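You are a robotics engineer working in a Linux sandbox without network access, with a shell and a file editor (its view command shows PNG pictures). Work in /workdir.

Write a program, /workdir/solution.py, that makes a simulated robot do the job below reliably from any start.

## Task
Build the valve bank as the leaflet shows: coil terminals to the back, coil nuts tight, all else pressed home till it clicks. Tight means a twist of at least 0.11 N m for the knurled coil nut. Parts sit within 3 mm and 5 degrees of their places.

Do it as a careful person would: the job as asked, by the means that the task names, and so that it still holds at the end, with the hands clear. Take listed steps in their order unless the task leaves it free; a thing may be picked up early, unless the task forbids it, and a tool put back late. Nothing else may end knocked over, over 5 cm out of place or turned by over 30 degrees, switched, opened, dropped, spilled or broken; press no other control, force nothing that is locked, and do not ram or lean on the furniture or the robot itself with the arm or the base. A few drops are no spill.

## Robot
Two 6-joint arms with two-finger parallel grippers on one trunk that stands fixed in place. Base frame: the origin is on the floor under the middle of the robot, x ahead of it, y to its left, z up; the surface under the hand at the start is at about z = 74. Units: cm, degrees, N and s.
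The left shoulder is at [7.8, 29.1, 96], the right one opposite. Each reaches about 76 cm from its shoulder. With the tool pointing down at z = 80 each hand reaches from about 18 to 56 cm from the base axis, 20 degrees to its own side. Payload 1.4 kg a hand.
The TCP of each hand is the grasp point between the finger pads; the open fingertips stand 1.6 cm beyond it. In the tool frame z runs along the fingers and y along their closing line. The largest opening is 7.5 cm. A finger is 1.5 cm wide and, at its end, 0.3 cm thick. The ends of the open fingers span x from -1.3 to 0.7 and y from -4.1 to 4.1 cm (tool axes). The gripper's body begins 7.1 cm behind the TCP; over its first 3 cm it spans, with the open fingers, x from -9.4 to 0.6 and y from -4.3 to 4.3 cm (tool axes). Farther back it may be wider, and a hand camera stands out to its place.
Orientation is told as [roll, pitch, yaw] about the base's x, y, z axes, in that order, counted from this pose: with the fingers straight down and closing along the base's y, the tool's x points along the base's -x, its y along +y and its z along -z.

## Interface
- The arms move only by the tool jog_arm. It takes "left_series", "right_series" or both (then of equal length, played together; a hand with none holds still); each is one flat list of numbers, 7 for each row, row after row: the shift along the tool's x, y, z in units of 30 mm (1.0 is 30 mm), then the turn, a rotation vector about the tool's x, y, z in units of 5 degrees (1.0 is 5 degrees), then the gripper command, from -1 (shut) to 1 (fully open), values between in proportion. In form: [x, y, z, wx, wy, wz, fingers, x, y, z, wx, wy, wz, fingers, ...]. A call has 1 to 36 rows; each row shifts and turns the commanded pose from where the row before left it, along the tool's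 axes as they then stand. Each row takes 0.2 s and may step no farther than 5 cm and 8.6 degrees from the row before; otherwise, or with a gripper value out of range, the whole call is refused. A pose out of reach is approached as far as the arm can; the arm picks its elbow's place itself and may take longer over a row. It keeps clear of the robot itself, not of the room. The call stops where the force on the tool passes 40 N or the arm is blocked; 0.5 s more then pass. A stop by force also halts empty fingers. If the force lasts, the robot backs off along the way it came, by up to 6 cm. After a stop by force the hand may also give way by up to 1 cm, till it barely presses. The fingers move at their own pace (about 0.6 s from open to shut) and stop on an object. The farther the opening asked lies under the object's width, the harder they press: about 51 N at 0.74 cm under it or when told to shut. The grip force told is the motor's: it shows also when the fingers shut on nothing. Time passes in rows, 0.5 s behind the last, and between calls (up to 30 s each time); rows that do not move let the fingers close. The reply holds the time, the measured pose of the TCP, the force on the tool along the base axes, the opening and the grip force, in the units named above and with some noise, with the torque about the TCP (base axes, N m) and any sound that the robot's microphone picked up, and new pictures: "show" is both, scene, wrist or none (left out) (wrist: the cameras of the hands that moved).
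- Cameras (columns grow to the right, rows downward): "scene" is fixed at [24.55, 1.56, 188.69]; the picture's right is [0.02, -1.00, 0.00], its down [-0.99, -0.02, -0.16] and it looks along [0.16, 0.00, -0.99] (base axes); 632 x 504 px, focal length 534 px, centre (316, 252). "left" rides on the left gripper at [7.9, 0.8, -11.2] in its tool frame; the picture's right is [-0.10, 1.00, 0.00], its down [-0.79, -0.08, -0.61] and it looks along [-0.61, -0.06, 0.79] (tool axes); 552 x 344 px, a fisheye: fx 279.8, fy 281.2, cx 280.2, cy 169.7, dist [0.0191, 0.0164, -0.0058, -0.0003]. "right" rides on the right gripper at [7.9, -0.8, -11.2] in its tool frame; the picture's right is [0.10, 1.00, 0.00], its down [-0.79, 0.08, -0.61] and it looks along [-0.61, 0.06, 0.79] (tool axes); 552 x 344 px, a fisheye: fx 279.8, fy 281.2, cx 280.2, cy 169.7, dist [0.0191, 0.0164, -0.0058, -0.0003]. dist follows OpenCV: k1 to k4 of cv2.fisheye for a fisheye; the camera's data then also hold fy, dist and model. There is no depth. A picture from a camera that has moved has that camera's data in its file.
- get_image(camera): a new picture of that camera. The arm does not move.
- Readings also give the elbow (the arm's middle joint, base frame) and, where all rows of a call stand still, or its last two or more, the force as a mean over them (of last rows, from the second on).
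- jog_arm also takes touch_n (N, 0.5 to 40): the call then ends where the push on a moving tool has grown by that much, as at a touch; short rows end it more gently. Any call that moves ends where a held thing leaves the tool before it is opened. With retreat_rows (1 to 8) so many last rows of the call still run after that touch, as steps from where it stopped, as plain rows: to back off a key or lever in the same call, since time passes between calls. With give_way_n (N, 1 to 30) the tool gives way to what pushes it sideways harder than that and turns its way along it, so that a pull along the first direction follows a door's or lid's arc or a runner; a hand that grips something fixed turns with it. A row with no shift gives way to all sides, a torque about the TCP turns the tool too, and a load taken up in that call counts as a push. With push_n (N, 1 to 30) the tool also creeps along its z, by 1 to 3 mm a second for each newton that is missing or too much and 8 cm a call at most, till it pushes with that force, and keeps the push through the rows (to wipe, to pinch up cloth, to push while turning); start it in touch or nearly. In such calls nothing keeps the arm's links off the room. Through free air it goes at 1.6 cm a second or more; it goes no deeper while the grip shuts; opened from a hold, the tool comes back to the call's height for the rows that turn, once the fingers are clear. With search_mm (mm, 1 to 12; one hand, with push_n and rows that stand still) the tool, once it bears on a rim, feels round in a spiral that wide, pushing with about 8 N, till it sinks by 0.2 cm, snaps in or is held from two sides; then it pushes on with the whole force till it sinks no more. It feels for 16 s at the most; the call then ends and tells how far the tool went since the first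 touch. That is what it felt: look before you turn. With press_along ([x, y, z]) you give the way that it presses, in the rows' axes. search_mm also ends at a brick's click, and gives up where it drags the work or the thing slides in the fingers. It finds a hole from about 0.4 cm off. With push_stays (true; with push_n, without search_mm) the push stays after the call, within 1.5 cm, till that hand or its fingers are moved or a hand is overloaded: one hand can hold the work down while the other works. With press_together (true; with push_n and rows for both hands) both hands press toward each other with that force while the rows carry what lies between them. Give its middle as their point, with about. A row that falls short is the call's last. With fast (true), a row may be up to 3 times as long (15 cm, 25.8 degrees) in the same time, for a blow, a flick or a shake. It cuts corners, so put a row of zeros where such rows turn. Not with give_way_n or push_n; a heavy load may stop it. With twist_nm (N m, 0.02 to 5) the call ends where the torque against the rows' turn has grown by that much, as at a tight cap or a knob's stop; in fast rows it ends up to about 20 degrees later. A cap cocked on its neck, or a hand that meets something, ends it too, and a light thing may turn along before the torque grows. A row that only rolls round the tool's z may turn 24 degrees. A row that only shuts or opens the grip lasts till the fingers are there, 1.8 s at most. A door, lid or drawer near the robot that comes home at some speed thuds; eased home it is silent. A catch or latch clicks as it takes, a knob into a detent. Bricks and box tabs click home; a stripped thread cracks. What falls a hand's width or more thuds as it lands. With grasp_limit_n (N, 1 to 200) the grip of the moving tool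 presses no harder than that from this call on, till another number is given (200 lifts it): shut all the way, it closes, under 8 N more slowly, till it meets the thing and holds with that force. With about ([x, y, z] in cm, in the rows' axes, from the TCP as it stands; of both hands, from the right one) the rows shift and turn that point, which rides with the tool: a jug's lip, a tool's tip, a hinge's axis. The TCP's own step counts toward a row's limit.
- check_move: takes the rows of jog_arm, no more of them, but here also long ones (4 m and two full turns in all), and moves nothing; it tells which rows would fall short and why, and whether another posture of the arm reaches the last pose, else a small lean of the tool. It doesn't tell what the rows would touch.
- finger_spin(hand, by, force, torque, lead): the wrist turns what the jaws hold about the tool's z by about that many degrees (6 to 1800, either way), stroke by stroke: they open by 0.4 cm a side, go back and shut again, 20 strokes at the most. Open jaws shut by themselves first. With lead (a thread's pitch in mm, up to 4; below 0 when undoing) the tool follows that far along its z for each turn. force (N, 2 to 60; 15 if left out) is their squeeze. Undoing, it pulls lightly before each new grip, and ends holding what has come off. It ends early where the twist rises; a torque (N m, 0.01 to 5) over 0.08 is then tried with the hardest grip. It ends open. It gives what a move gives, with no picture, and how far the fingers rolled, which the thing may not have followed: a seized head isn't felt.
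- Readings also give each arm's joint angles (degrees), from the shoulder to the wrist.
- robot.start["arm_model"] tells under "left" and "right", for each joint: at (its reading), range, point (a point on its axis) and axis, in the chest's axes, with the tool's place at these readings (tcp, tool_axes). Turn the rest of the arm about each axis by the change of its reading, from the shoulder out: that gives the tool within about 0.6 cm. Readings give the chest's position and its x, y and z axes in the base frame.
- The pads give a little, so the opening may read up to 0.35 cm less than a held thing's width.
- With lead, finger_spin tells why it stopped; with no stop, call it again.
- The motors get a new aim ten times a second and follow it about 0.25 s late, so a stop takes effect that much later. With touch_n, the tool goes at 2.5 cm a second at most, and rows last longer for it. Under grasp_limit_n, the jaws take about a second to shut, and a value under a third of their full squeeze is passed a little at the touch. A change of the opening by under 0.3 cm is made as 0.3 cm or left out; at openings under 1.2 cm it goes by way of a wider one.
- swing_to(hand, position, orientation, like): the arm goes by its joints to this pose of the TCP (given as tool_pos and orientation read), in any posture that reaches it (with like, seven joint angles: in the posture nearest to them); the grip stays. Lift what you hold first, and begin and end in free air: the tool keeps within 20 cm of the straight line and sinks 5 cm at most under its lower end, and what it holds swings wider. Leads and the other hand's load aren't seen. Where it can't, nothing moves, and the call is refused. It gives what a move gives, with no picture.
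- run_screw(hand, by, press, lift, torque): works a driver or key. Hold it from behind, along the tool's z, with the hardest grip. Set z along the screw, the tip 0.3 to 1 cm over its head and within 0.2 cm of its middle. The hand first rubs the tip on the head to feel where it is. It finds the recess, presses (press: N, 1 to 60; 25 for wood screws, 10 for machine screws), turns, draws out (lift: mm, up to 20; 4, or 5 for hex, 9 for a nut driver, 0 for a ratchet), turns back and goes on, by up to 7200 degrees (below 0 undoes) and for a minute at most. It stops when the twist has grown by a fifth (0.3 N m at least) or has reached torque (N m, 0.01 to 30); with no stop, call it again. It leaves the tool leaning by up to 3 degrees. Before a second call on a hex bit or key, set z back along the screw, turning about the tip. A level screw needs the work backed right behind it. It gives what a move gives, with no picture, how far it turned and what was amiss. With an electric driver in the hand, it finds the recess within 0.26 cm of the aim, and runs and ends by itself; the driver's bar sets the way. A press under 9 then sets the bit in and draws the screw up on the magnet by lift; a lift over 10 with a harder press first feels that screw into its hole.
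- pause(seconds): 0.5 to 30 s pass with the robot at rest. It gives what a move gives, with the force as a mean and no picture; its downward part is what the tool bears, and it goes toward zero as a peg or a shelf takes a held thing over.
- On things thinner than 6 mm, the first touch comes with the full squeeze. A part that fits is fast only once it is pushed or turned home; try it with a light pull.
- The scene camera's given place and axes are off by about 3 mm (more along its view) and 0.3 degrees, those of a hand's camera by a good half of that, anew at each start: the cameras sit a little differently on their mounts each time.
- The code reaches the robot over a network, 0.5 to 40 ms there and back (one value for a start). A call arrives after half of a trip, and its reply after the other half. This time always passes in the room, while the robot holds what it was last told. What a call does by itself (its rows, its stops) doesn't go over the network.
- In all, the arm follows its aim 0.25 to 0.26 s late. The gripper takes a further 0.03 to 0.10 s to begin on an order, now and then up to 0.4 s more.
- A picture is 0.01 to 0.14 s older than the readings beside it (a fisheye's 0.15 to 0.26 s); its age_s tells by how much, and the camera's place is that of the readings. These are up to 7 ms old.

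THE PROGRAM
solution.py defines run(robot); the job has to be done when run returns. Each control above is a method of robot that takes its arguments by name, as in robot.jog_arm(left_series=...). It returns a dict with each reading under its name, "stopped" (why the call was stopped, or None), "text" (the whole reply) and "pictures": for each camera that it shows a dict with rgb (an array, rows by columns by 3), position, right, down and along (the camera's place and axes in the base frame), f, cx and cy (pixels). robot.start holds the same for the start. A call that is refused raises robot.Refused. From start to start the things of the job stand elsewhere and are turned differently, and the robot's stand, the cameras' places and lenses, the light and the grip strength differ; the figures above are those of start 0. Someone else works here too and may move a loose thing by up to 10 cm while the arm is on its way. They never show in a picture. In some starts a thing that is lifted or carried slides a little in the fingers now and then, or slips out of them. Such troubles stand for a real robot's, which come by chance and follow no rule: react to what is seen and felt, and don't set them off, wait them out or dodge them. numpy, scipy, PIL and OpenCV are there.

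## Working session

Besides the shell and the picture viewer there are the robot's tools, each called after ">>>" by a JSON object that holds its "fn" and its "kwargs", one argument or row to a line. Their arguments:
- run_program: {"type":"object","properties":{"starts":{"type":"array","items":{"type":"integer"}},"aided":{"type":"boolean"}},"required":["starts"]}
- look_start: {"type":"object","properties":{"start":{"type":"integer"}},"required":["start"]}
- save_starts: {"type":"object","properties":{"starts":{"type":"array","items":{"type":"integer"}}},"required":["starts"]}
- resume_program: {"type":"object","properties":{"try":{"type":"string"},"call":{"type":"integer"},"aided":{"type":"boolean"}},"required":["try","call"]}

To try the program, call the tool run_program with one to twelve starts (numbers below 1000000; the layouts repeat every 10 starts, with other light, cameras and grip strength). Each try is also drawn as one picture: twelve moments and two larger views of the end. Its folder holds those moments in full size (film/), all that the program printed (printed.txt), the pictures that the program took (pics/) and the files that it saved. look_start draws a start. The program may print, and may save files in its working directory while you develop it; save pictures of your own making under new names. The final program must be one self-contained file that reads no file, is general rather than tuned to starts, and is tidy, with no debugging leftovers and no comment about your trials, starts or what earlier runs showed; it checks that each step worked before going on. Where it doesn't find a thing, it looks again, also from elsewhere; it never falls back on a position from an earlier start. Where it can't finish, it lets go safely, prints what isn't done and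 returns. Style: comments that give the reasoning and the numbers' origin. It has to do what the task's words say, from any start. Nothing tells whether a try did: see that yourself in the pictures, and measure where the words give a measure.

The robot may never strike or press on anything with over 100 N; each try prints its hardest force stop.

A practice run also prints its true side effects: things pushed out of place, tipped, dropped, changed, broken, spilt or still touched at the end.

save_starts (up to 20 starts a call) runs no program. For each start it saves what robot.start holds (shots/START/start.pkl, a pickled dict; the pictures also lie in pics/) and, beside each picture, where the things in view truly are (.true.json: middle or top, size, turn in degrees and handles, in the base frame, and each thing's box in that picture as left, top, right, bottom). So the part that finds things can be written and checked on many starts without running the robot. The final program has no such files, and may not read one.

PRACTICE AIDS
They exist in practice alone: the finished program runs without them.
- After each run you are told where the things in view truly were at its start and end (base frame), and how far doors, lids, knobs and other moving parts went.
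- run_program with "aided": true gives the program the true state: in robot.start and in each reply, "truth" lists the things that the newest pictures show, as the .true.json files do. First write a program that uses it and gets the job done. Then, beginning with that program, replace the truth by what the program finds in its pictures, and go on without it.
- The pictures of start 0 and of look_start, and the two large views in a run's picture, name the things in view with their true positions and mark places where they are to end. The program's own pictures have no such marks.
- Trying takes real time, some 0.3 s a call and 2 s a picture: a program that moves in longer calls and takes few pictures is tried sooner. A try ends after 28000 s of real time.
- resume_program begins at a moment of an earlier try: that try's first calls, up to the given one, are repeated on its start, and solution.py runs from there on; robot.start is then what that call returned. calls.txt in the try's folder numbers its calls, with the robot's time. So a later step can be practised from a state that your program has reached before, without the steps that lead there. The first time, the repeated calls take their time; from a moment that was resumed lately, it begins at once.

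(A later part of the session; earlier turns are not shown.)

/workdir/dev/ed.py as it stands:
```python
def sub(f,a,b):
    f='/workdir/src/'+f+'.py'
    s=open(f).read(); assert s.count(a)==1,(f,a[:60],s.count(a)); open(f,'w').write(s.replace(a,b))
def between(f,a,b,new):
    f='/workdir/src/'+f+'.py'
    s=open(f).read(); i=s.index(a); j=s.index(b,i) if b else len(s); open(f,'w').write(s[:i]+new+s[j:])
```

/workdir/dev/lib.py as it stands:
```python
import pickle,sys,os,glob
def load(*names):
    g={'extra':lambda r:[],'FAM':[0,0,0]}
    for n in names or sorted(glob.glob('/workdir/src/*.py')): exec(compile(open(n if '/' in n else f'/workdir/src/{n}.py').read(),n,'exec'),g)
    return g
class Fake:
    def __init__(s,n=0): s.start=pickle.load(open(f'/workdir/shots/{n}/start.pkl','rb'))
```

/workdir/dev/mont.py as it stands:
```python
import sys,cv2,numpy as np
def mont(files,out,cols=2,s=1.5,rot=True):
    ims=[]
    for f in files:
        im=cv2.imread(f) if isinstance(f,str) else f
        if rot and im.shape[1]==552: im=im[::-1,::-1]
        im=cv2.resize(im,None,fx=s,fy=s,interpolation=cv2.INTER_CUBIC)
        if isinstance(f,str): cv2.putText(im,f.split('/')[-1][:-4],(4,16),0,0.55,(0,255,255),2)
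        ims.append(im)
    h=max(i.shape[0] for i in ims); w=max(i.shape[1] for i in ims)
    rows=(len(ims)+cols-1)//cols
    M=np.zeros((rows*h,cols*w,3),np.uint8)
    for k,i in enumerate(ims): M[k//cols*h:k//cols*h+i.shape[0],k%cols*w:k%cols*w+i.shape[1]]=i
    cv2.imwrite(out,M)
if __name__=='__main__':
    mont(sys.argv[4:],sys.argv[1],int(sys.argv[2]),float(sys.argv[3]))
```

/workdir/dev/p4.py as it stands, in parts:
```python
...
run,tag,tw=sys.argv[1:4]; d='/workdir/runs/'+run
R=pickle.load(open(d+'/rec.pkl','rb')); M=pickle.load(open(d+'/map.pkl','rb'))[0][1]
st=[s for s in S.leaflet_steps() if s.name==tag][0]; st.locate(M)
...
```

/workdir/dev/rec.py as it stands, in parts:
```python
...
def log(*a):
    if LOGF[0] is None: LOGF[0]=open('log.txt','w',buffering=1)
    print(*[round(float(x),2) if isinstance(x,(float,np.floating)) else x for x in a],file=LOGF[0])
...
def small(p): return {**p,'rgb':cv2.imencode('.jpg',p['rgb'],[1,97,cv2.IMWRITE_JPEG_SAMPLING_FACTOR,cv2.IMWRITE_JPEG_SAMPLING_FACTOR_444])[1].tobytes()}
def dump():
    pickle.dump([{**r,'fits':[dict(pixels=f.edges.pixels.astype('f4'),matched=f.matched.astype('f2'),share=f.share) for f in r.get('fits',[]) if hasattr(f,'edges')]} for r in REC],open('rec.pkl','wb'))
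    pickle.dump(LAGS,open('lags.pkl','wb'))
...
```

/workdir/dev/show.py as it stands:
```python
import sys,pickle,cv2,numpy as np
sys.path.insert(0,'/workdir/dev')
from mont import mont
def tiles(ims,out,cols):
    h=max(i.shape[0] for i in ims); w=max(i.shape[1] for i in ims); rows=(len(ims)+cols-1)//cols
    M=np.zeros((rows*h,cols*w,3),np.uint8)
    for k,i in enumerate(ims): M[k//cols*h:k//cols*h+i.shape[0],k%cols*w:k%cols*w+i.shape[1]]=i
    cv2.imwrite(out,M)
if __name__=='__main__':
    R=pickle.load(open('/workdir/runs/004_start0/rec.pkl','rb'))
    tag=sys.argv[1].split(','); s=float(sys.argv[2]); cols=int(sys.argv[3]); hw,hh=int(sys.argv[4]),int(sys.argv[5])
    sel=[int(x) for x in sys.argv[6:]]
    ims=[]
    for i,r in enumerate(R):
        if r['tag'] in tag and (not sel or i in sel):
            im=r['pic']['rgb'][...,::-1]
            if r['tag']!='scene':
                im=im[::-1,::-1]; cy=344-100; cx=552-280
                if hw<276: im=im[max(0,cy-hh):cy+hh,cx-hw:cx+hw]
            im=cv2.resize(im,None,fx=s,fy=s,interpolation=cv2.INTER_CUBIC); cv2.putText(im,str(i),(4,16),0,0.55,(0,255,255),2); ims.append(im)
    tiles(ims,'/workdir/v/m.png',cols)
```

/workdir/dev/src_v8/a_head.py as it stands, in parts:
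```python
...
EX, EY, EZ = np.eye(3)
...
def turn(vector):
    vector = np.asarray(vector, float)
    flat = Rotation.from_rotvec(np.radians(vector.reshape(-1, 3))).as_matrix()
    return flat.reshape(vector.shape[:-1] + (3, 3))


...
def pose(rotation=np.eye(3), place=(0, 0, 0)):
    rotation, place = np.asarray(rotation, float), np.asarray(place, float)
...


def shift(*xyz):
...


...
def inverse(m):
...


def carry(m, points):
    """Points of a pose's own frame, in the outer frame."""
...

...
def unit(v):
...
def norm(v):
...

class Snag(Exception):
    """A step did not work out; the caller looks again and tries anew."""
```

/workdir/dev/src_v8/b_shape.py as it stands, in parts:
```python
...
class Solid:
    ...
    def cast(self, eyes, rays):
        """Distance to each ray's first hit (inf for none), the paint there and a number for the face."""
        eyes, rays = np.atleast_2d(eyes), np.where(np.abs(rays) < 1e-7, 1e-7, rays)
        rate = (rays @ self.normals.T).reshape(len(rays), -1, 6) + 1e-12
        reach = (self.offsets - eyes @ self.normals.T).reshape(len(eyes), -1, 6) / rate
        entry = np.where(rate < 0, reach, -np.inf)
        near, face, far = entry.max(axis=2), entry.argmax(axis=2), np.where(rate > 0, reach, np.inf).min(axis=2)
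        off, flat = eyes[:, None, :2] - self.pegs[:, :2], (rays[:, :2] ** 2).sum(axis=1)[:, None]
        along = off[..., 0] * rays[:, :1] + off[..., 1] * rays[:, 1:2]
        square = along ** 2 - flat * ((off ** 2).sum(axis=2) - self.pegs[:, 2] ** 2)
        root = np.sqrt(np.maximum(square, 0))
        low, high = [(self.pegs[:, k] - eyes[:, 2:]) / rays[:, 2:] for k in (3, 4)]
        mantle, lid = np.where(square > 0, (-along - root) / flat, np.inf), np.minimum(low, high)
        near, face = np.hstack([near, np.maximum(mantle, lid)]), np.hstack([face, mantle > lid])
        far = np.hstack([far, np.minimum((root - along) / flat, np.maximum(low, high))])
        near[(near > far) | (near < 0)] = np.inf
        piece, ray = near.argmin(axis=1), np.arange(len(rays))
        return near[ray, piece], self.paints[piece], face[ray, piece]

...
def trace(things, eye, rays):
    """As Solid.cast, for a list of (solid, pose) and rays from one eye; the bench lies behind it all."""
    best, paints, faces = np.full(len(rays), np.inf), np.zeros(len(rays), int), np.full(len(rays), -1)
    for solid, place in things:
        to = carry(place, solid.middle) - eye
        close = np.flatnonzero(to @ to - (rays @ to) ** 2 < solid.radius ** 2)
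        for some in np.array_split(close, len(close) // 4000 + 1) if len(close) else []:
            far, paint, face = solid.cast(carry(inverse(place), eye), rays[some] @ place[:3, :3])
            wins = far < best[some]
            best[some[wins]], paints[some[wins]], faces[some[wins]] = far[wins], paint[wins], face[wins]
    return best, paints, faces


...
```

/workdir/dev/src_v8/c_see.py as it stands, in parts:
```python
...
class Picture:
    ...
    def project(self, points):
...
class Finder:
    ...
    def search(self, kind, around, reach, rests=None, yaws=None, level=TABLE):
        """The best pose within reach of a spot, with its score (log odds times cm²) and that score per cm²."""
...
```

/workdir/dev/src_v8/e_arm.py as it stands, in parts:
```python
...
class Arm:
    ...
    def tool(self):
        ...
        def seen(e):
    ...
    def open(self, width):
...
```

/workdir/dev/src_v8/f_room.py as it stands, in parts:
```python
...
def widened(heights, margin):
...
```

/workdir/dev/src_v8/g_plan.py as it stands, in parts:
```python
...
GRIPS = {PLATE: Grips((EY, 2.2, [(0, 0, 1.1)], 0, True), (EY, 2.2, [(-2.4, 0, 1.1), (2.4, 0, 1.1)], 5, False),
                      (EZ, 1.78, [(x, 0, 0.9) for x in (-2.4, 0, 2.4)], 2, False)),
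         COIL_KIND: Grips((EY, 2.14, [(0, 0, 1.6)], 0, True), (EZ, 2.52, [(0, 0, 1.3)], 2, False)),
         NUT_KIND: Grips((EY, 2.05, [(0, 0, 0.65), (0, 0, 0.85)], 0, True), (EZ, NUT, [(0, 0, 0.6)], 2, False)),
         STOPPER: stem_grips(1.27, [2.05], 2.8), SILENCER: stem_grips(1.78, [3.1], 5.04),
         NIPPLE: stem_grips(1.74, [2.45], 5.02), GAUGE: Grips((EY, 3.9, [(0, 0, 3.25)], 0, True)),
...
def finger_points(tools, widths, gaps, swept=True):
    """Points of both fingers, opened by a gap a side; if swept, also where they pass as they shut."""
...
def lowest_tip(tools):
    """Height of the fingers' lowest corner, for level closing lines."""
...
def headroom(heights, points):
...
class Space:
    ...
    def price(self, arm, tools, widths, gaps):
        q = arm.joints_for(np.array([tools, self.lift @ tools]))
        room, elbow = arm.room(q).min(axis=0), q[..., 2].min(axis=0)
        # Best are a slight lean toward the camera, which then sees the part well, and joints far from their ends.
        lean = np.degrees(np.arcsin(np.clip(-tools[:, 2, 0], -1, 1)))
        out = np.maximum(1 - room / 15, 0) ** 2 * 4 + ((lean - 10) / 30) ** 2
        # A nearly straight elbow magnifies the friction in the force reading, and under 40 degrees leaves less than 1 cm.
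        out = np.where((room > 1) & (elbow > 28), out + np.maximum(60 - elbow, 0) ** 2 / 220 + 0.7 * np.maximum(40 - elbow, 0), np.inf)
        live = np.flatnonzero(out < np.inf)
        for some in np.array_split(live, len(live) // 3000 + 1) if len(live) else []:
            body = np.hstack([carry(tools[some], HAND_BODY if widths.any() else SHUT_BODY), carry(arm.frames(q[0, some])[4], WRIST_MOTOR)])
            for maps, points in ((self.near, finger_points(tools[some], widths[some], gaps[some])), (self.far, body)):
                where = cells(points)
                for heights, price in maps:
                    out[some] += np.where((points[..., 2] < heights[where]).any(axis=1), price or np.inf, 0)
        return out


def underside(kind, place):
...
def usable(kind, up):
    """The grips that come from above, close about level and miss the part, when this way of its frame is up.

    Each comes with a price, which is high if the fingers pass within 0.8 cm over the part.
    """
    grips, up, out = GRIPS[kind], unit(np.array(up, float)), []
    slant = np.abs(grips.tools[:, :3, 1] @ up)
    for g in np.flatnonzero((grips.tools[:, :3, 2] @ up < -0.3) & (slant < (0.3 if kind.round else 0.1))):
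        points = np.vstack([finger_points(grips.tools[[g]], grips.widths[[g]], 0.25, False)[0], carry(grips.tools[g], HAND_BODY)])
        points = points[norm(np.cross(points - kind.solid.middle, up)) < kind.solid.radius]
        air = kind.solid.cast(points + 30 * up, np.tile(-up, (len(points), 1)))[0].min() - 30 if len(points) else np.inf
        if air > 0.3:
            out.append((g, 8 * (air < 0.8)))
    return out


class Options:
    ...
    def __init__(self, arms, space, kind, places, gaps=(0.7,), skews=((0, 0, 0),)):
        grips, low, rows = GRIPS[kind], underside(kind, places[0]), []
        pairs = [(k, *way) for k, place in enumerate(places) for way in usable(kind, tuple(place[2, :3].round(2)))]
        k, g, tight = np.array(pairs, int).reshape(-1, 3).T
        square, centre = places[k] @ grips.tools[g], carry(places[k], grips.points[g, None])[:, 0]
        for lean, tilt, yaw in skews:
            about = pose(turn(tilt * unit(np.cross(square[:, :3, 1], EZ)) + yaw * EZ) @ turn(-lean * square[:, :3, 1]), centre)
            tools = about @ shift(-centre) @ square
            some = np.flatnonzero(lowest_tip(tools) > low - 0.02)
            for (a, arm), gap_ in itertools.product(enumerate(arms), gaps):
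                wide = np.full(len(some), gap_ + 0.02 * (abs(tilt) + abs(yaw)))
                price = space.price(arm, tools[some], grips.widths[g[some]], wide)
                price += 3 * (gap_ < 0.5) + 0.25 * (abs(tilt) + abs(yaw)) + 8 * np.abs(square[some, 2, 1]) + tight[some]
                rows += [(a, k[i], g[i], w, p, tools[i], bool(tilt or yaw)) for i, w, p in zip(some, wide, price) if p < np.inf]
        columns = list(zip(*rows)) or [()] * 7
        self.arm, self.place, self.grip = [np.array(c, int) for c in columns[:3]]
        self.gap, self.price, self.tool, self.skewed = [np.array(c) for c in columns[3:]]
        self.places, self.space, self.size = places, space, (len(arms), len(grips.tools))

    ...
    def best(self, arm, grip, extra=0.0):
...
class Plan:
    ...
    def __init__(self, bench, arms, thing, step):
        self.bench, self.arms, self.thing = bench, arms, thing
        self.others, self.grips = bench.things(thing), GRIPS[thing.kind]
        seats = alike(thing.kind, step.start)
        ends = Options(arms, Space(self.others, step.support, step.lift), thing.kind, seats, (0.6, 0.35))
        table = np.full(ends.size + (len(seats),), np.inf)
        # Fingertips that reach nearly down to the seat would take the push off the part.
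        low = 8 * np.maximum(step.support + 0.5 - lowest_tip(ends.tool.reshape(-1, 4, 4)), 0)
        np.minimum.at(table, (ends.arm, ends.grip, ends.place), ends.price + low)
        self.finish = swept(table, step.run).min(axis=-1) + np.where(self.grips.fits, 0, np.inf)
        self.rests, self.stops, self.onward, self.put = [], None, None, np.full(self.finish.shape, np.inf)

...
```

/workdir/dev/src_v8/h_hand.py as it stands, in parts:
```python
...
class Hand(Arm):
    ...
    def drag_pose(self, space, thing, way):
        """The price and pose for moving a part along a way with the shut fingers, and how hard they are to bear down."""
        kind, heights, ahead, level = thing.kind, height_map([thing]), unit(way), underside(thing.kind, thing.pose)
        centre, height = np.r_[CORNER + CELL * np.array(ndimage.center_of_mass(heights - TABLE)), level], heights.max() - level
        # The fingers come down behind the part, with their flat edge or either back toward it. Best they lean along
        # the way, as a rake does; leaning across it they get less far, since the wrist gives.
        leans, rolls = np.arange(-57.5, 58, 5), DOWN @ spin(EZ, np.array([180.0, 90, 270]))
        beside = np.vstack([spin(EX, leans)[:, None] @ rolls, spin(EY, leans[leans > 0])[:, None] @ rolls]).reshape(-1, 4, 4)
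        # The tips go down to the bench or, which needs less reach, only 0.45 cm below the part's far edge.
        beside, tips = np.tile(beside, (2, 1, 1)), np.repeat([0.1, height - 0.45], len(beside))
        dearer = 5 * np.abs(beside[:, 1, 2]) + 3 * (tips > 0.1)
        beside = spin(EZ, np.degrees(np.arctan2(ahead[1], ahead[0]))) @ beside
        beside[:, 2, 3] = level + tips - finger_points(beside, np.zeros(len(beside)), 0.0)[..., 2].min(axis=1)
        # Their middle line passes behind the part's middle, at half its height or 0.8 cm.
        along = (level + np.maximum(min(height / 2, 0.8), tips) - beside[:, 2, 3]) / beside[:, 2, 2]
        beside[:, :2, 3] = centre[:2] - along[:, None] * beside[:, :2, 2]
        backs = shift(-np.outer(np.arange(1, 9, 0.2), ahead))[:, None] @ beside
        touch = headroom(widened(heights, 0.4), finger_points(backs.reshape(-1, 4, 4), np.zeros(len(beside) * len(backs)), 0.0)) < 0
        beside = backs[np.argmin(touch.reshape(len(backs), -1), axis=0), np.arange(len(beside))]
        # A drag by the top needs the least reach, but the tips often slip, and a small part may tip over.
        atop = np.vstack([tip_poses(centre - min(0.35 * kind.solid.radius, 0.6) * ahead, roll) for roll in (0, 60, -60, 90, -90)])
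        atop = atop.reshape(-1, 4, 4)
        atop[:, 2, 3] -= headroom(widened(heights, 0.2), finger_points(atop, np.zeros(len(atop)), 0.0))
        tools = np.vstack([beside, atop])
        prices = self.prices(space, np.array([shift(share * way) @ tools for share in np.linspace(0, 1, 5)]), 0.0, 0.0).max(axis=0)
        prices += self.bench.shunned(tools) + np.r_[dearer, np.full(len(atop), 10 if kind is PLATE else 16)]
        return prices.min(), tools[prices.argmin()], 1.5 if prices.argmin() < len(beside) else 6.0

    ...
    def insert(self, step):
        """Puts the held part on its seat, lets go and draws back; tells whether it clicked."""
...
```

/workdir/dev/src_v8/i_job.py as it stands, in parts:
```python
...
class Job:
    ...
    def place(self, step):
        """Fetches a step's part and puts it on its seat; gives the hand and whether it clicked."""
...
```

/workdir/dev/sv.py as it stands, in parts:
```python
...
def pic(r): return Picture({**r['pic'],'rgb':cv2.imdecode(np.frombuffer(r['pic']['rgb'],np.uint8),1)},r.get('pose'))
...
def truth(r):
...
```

```bash
cd /workdir; cat > /tmp/p.py <<'E'
from ed import *
sub('a_head','''class Snag(''','''def batches(count, size):
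    """Slices that cut a long computation into pieces, which keeps its memory small."""
    return [slice(first, first + size) for first in range(0, count, size)]


class Snag(''')
sub('b_shape','''        eyes, rays = np.atleast_2d(eyes), np.where(np.abs(rays) < 1e-7, 1e-7, rays)
''','''        if len(rays) > 2000:
            eyes = np.broadcast_to(eyes, rays.shape)
            return map(np.concatenate, zip(*[self.cast(eyes[some], rays[some]) for some in batches(len(rays), 2000)]))
        eyes, rays = np.atleast_2d(eyes), np.where(np.abs(rays) < 1e-7, 1e-7, rays)
''')
sub('b_shape','''return map(np.concatenate, zip(*[self.cast(eyes[some], rays[some]) for some in batches(len(rays), 2000)]))''',
 '''return tuple(map(np.concatenate, zip(*[self.cast(eyes[some], rays[some]) for some in batches(len(rays), 2000)])))''')
sub('b_shape','''        for some in np.array_split(close, len(close) // 4000 + 1) if len(close) else []:
            far, paint, face = solid.cast(carry(inverse(place), eye), rays[some] @ place[:3, :3])
            wins = far < best[some]
            best[some[wins]], paints[some[wins]], faces[some[wins]] = far[wins], paint[wins], face[wins]
''','''        if len(close):
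            far, paint, face = solid.cast(carry(inverse(place), eye), rays[close] @ place[:3, :3])
            wins = far < best[close]
            best[close[wins]], paints[close[wins]], faces[close[wins]] = far[wins], paint[wins], face[wins]
''')
sub('g_plan','''        for some in np.array_split(live, len(live) // 3000 + 1) if len(live) else []:
''','''        for some in [live[batch] for batch in batches(len(live), 400)]:
''')
between('g_plan','''        grips, low, rows = GRIPS[kind]''','''        self.places, self.space, self.size''','''        grips, low = GRIPS[kind], underside(kind, places[0])
        rows = [(*np.zeros((3, 0), int), *np.zeros((2, 0)), np.zeros((0, 4, 4)), np.zeros(0, bool))]
        ways = [usable(kind, tuple(place[2, :3].round(2))) for place in places]
        pairs = np.column_stack([np.repeat(np.arange(len(places)), [len(way) for way in ways]), np.vstack(ways)])
        for batch, (lean, tilt, yaw) in itertools.product(batches(len(pairs), 4000), skews):
            k, g, tight = pairs[batch].T
            square, centre = places[k] @ grips.tools[g], carry(places[k], grips.points[g, None])[:, 0]
            about = pose(turn(tilt * unit(np.cross(square[:, :3, 1], EZ)) + yaw * EZ) @ turn(-lean * square[:, :3, 1]), centre)
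            tools = about @ shift(-centre) @ square
            some = np.flatnonzero(lowest_tip(tools) > low - 0.02)
            for (a, arm), gap_ in itertools.product(enumerate(arms), gaps):
                wide = np.full(len(some), gap_ + 0.02 * (abs(tilt) + abs(yaw)))
                price = space.price(arm, tools[some], grips.widths[g[some]], wide)
                price += 3 * (gap_ < 0.5) + 0.25 * (abs(tilt) + abs(yaw)) + 8 * np.abs(square[some, 2, 1]) + tight[some]
                good = price < np.inf
                i = some[good]
                rows.append((np.full(len(i), a), k[i], g[i], wide[good], price[good], tools[i], np.full(len(i), bool(tilt or yaw))))
        self.arm, self.place, self.grip, self.gap, self.price, self.tool, self.skewed = map(np.concatenate, zip(*rows))
''')
sub('g_plan','''            out.append((g, 8 * (air < 0.8)))
    return out
''','''            out.append((g, 8 * (air < 0.8)))
    return np.array(out, int).reshape(-1, 2)
''')
sub('g_plan','lowest_tip(ends.tool.reshape(-1, 4, 4))','lowest_tip(ends.tool)')
sub('h_hand','''        touch = headroom(widened(heights, 0.4), finger_points(backs.reshape(-1, 4, 4), np.zeros(len(beside) * len(backs)), 0.0)) < 0
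        beside = backs[np.argmin(touch.reshape(len(backs), -1), axis=0), np.arange(len(beside))]
''','''        wider = widened(heights, 0.4)
        touch = [headroom(wider, finger_points(tools, np.zeros(len(tools)), 0.0)) < 0 for tools in backs]
        beside = backs[np.argmin(touch, axis=0), np.arange(len(beside))]
''')
E
PYTHONPATH=dev python3 /tmp/p.py && cd dev && python3 mem.py 17
```

```text
base 86
bench                        now 18 peak 46 rss 125 max 143  0.7s
survey                       now 18 peak 70 rss 171 max 170  13.3s
plan yellow valve            now 19 peak 47 rss 171 max 171  1.1s
stops                        now 68 peak 107 rss 211 max 211  7.3s
skewed                       now 87 peak 91 rss 218 max 218  0.3s
drag                         now 68 peak 93 rss 222 max 222  0.2s
plan gauge                   now 19 peak 53 rss 182 max 222  0.4s
stops                        now 46 peak 62 rss 182 max 222  2.0s
skewed                       now 64 peak 69 rss 196 max 222  0.8s
plan coil                    now 19 peak 42 rss 196 max 222  0.2s
stops                        now 41 peak 56 rss 196 max 222  1.0s
skewed                       now 60 peak 64 rss 196 max 222  0.3s
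plan nut                     now 19 peak 49 rss 196 max 222  0.4s
stops                        now 41 peak 57 rss 196 max 222  1.0s
skewed                       now 64 peak 78 rss 203 max 222  3.0s
drag                         now 41 peak 95 rss 172 max 222  9.1s
plan silencer                now 19 peak 53 rss 182 max 222  0.3s
stops                        now 42 peak 58 rss 182 max 222  1.4s
skewed                       now 63 peak 77 rss 204 max 222  4.8s
tap                          now 19 peak 42 rss 204 max 222  0.1s
stroke                       now 19 peak 42 rss 204 max 222  0.1s
route                        now 19 peak 53 rss 204 max 222  0.1s
```

```bash
cd /workdir; grep -n "nut\|SNAG\|== " runs/036_start58/log.txt | grep -v "later\|stroke\|fitted\|look " | sed 's/  */ /g' | cut -c1-150 | sed -n '1,90p'
```

```text
17: found nut [ 40.24 -28.81 74.61] clear 0
18: found nut [ 39.19 -18.46 74.61] clear 0
19: found nut [ 39.79 -64.66 74.61] clear 0
20: found nut [ 70.99 -56.56 74.61] clear 0
74: found nut [ 40.24 -28.81 74.61] clear 0
75: found nut [ 39.19 -18.46 74.61] clear 0
76: found nut [ 39.79 -64.66 74.61] clear 0
77: found nut [ 70.99 -56.56 74.61] clear 0
78:===== stock [('blue valve', [64.2, 20.7], 1), ('green valve', [46.0, 34.2], 1), ('yellow valve', [30.8, -7.3], 1), ('orange valve', [29.2, 28.8], 1
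79:===== blue valve 114.7 123.2 166
83:== early plate [69.05 6.65 74.9 ]
92:== hard plate [69.03 6.69 74.9 ] 23.47 inf [-13.86 -8. 0. ]
93:== blocker coil [61.83 11.55 75.27] 9.4
127:== early plate [69.03 6.69 74.9 ]
136:== hard plate [69. 6.77 74.9 ] 9.32 inf [-13.86 8. 0. ]
137:== drag plate [69. 6.77 74.9 ] [-13.86 8. 0. ] lean 42.5 [ 0.5 0.64 0.59 0.87 -0.37 -0.34 -0. 0.68 -0.74]
163: found nut [ 40.24 -28.81 74.61] clear 0
164: found nut [ 39.19 -18.46 74.61] clear 0
165: found nut [ 39.79 -64.66 74.61] clear 0
166: found nut [ 70.99 -56.56 74.61] clear 0
182:== early nut [ 70.98 -56.54 74.61]
186: find nut [-0.15 0. -0. ] 0
188: confirm nut [ 70.96 -56.51 74.61] True
189:== hard nut [ 70.96 -56.51 74.61] 23.14 inf [-7.07 7.07 0. ]
190:== drag nut [ 70.96 -56.51 74.61] [-7.07 7.07 0. ] lean 50.0 [-0. -0.64 0.77 -1. 0. 0. -0. -0.77 -0.64]
216: found nut [ 40.24 -28.81 74.61] clear 0
217: found nut [ 39.19 -18.46 74.61] clear 0
218: found nut [ 39.79 -64.66 74.61] clear 0
219: found nut [ 65.55 -51.04 74.61] kept 0
223: confirm nut [ 65.55 -51.04 74.61] False
227: seen nut [ 69.32 -56.1 75. ] 0.39
234: confirm nut [ 69.32 -56.1 75. ] False
237: seen nut [ 69.34 -56.11 75. ] 0.47
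246: confirm nut [ 69.34 -56.11 75. ] False
251: seen nut [ 78.76 -43.5 75. ] 0.03
255: seen nut [ 74.31 -43.06 75. ] 0.07
264: seen nut [49.24 13.04 75. ] 0.0
266: seen nut [49.25 13.04 75. ] 0.0
271: seen nut [ 68.61 -26.29 74.61] 0.08
275: seen nut [ 68.62 -26.54 74.61] 0.05
278: seen nut [46.43 -7.44 78.6 ] 0.05
280: seen nut [47.37 -3.67 78.6 ] 0.07
283: seen nut [ 52.46 -35.34 78.6 ] 0.01
286: seen nut [ 54.92 -32.87 75. ] 0.03
289: seen nut [51.57 -0.84 78.6 ] 0.12
291: seen nut [57.15 7.99 75. ] 0.0
296: seen nut [ 49.76 -17.52 78.21] 0.12
300: seen nut [ 46.31 -17.36 78.6 ] 0.26
305: seen nut [38.53 39.85 75. ] 0.01
308: seen nut [46.55 20.99 75. ] 0.0
313: seen nut [ 50.18 -26.65 78.6 ] 0.26
316: seen nut [ 46.13 -36.08 75.6 ] 0.13
319: seen nut [45.45 38.49 75. ] 0.06
321: seen nut [45.45 38.49 75. ] 0.06
326: seen nut [ 49.06 -49.15 74.61] 0.26
330: seen nut [ 49.06 -49.06 74.61] 0.22
335: seen nut [55.86 1.99 74.61] 0.04
339: seen nut [55.78 2.31 75. ] 0.02
343: seen nut [49.24 -2.06 78.6 ] 0.01
346: seen nut [49.28 -2.06 78.6 ] 0.01
351: seen nut [53.89 13.55 74.61] 0.35
355: seen nut [53.93 13.4 74.61] 0.51
365: confirm nut [53.93 13.4 74.61] False
370: seen nut [ 50.72 -27.31 78.21] 0.14
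373: seen nut [ 51.03 -22.24 78.6 ] 0.07
379: seen nut [ 75.22 -42.39 74.61] 0.0
383: seen nut [ 69.67 -42.23 74.61] 0.23
388: seen nut [37.53 9.05 74.61] 0.0
392: seen nut [46.01 0.55 75.21] 0.09
397: seen nut [27.36 -9.34 74.61] 0.1
401: seen nut [27.37 -9.34 74.61] 0.09
406: seen nut [48.42 20.54 74.61] 0.35
408: seen nut [27.95 39.55 75. ] 0.0
413: seen nut [ 44.41 -27.36 78.21] 0.39
429: confirm nut [ 44.41 -27.36 78.21] False
431: seen nut [ 45.07 -24.55 75. ] 0.0
433: seen nut False 0.0
434: seen nut False 0.0
436: seen nut False 0.0
437: seen nut False 0.0
442: seen nut [ 76.56 -43.2 75. ] 0.0
446: seen nut [ 69.78 -42.29 74.61] 0.22
451: seen nut [45.4 -8.37 78.21] 0.1
452: seen nut False 0.0
456: seen nut [ 45.99 -22.51 78.6 ] 0.37
469: confirm nut [ 45.99 -22.51 78.6 ] False
472: seen nut [ 45.9 -22.88 78.6 ] 0.41
485: confirm nut [ 45.9 -22.88 78.6 ] False
488: seen nut [56.61 8.24 75. ] 0.08
490: seen nut [56.75 8.23 75. ] 0.07
```

```bash
cd /workdir; sed -n '189,247p' runs/036_start58/log.txt | grep -v "poise\|pulse\|found" | sed 's/  */ /g' | cut -c1-150; python3 - <<'E'
import pickle,re
L=open('/workdir/runs/036_start58/log.txt').read().split('\n')
print([re.search(r'look (\d+)',l)[1] for l in L[189:247] if 'look' in l])
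E
cat dev/zoom.py | head -40
```

```text
== hard nut [ 70.96 -56.51 74.61] 23.14 inf [-7.07 7.07 0. ]
== drag nut [ 70.96 -56.51 74.61] [-7.07 7.07 0. ] lean 50.0 [-0. -0.64 0.77 -1. 0. 0. -0. -0.77 -0.64]
 look 20 drag 328.1
 obs 1 1.2 reach 24 share 0.72 111 [ 0.33 -0.2 -0.11 0.03 0.02 0.03]
 lower 2.23 1.85 [ 0.02 1.14 -0. 0.02 0.01 0.08] [-1.6 1.21]
 drag [-7.07 7.07 0. ] 6.0 [-0.03 0.12 0.09 -0.23 0.27 -0.25] [-2.8, 0.6, 1.8]
 dragged [-7.79 5.95 -1.04 -0.2 1.57 -2.36] [4.9, -3.9, 0.0] 
 look 21 survey
 look 22 confirm nut 375.6
 look 23 confirm nut 380.9
 look 24 confirm nut 388.5
 confirm nut [ 65.55 -51.04 74.61] False
 look 25 hunt nut 394.1
 rest 1 6.41 1.25 0.31 56
 rest 0 4.12 0.69 0.28 48
 seen nut [ 69.32 -56.1 75. ] 0.39
 look 26 confirm nut 397.9
 rest 1 5.39 1.06 0.31 59
 look 27 confirm nut 403.2
 rest 1 2.53 0.46 0.43 51
 look 28 confirm nut 410.8
 rest 1 4.01 0.74 0.45 31
 confirm nut [ 69.32 -56.1 75. ] False
 rest 1 6.57 1.27 0.37 56
 rest 0 4.01 0.67 0.25 47
 seen nut [ 69.34 -56.11 75. ] 0.47
 look 29 confirm nut 416.4
 rest 1 4.25 0.84 0.32 58
 look 30 confirm nut 421.9
 rest 1 4.14 0.66 0.48 43
 look 31 confirm nut 429.5
 rest 1 5.23 0.95 0.32 31
 rest 0 3.97 0.56 0.39 46
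 rest 2 2.64 0.39 0.42 51
 confirm nut [ 69.34 -56.11 75. ] False
 look 32 hunt nut 435.1
['20', '21', '22', '23', '24', '25', '26', '27', '28', '29', '30', '31', '32']
# zoom.py scale cols RUN:idx[:cx:cy] ... ; crop 110x110 px round the fingertips
import sys,pickle,cv2,numpy as np,glob
sys.path.insert(0,'/workdir/dev')
from show import tiles
s=float(sys.argv[1]); cols=int(sys.argv[2]); ims=[]; C={}; plain='plain' in sys.argv
for x in sys.argv[3:]:
    if x=='plain': continue
    run,i,*c=x.split(':'); cx,cy,h=(list(map(int,c))+[282,140,65][len(c):])
    if run not in C: C[run]=pickle.load(open(glob.glob('/workdir/runs/'+run+'*')[0]+'/rec.pkl','rb'))
    r=C[run][int(i)]; rgb=cv2.imdecode(np.frombuffer(r['pic']['rgb'],np.uint8),1)
    im=cv2.resize(np.ascontiguousarray(rgb[...,::-1]),None,fx=s,fy=s,interpolation=cv2.INTER_CUBIC)
    im=(255*(im/255.)**0.7).astype(np.uint8)
    for f in [] if plain else r['fits']:
        for p,g in zip(f['pixels'],f['matched']):
            u,v=np.rint((p+.5)*s-.5).astype(int); im[v-1:v+1,u-1:u+1]=(0,255,0) if g>0.3 else (255,0,255)
    im=np.ascontiguousarray(im[int((cy-h)*s):int((cy+h)*s),int((cx-h)*s):int((cx+h)*s)][::-1,::-1])
    cv2.putText(im,f"{x} {r['tag']}",(4,14),0,0.45,(0,255,255),1); ims.append(im)
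tiles(ims,'/workdir/v/m.png',cols)
```

```bash
cd /workdir; python3 - <<'E'
import pickle,sys,numpy as np,cv2
sys.path.insert(0,'/workdir/dev')
from sv import *
from show import tiles
R=pickle.load(open('/workdir/runs/036_start58/rec.pkl','rb')); ims=[]
for i in (21,25,26,27,28,29,30,31):
    P=pic(R[i]); c=P.project(np.array([69.4,-56.0,75.0])).astype(int); h=40 if i!=21 else 20
    im=cv2.resize(np.ascontiguousarray(P.rgb[max(c[1]-h,0):c[1]+h,max(c[0]-h,0):c[0]+h,::-1]),(320,320),interpolation=cv2.INTER_CUBIC)
    if i!=21: im=np.ascontiguousarray(im[::-1,::-1])
    cv2.putText(im,str(i),(4,14),0,0.5,(0,255,255),1); ims.append(im); print(i,c,norm(P.pose[:3,3]-[69.4,-56,75]).round(1),unit(P.pose[:3,3]-[69.4,-56,75]))
tiles(ims,'/workdir/v/m.png',4)
E
```

```text
21 [472 348] 110.5 [-0.4 -0.1  0.9]
25 [277  90] 27.5 [-0.8  0.3  0.6]
26 [279  83] 26.6 [-0.8  0.3  0.6]
27 [245  94] 29.9 [-0.8 -0.2  0.5]
28 [323 134] 30.1 [-0.6  0.7  0.5]
29 [278  74] 26.6 [-0.8  0.3  0.6]
30 [239  98] 29.9 [-0.8 -0.2  0.5]
31 [323 133] 30.1 [-0.6  0.7  0.5]
```

View /workdir/v/m.png

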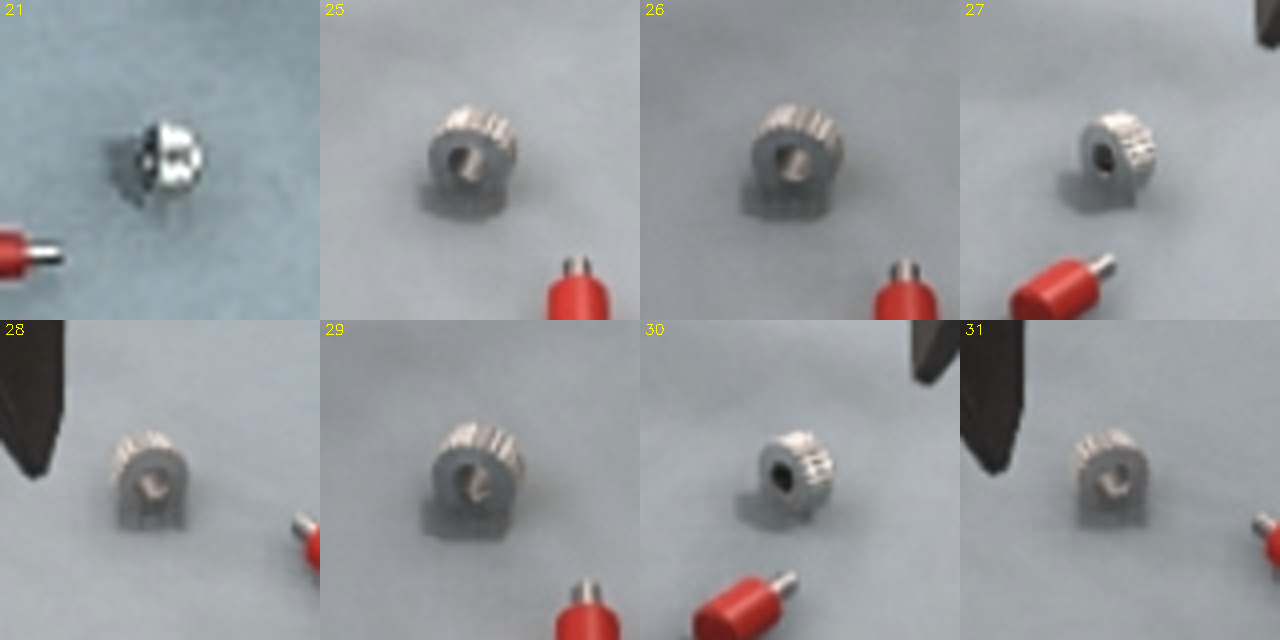

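```bash
cd /workdir/dev; cat > n5.py <<'E'
# data set: on-edge nuts (true) and phantoms, as crops of looks
from sv import *
out=[]
for d in sorted(glob.glob('/workdir/runs/03[346]_*')+glob.glob('/workdir/runs/029_*')):
    if not os.path.exists(d+'/rec.pkl'): continue
    txt=open(d+'/log.txt').read()
    if not re.search(r'(confirm|hunt) nut',txt): continue
    R=pickle.load(open(d+'/rec.pkl','rb')); M=pickle.load(open(d+'/map.pkl','rb'))
    idx=[];seen=[]
    for l in txt.split('\n'):
        m=re.match(r'    look (\d+) (.*) [\d.]+$',l)
        if m: idx=(idx if m[2]=='confirm nut' and idx and R[idx[-1]]['tag']=='confirm nut' else [])+[int(m[1])]
        m=re.match(r'   confirm nut \[(.*)\] (True|False)',l)
        if m:
            p=np.array(m[1].split(),float)
            C=[x['centre'] for i in idx for x in truth(R[i]) if 'nut' in x['name']]
            dist=min([norm((np.array(c)-p)[:2]) for c in C],default=9)
            if p[2]<75.3 and (p[2]>74.8 or dist>2) and sum(norm(p-s)<1.5 for s in seen)<3:
                seen.append(p)
                for i in idx: r=R[i]; out.append(dict(name=d[-11:].replace('start','')+':'+str(i),true=dist<2,p=p,r={k:r[k] for k in('pic','pose','tool','width')},man=M[0][1]))
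            idx=[]
pickle.dump(out,open('/tmp/nuts.pkl','wb'))
print(len(out),sum(o['true'] for o in out))
from show import tiles
ims=[]
for o in out:
    P=pic(o['r']); c=P.project(o['p']).astype(int); h=30
    im=cv2.getRectSubPix(P.rgb[...,::-1].copy(),(2*h,2*h),(float(c[0]),float(c[1]))); im=np.ascontiguousarray(cv2.resize(im,(120,120),interpolation=cv2.INTER_CUBIC)[::-1,::-1])
    cv2.putText(im,o['name'][1:],(2,12),0,0.4,(0,255,0) if o['true'] else (0,0,255),1); ims.append(im)
tiles(ims,'/workdir/v/m.png',11)
E
python3 n5.py
```

```text
Traceback (most recent call last):
  File "/workdir/dev/n5.py", line 8, in <module>
    R=pickle.load(open(d+'/rec.pkl','rb')); M=pickle.load(open(d+'/map.pkl','rb'))
                                                          ~~~~^^^^^^^^^^^^^^^^^^^
FileNotFoundError: [Errno 2] No such file or directory: '/workdir/runs/029_start11/map.pkl'
```

View /workdir/v/m.png

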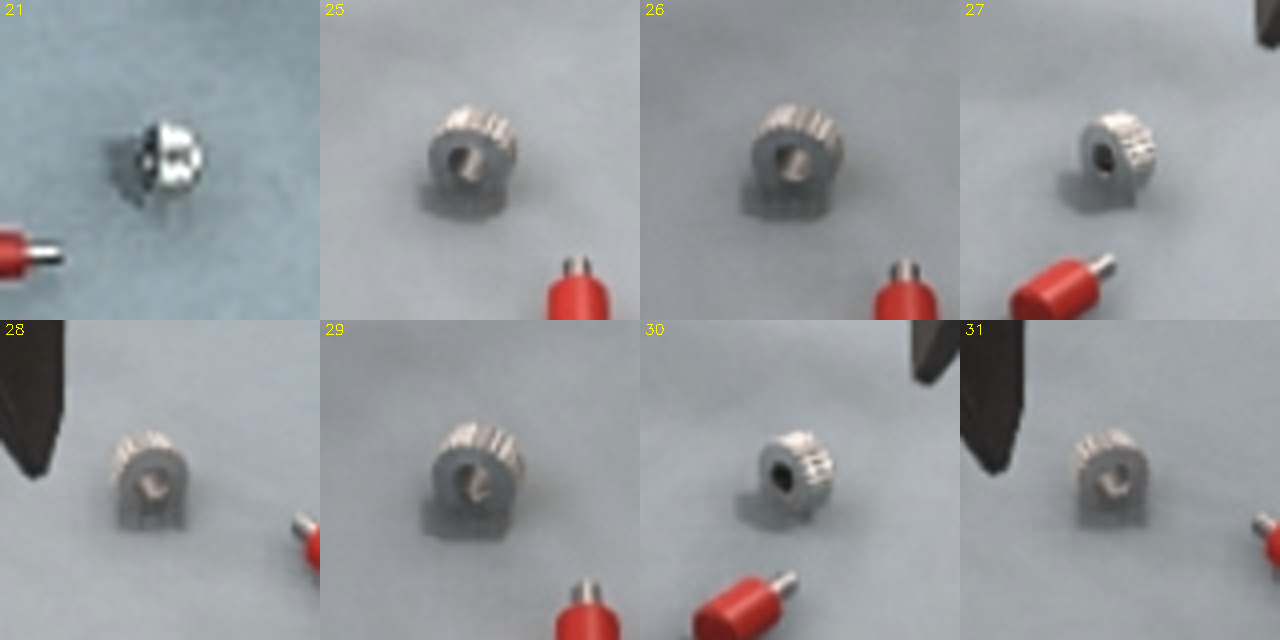

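```bash
cd /workdir/dev; sed -i "s/if not os.path.exists(d+'\/rec.pkl'): continue/if not os.path.exists(d+'\/map.pkl'): continue/" n5.py; python3 n5.py
```

```text
72 10
```

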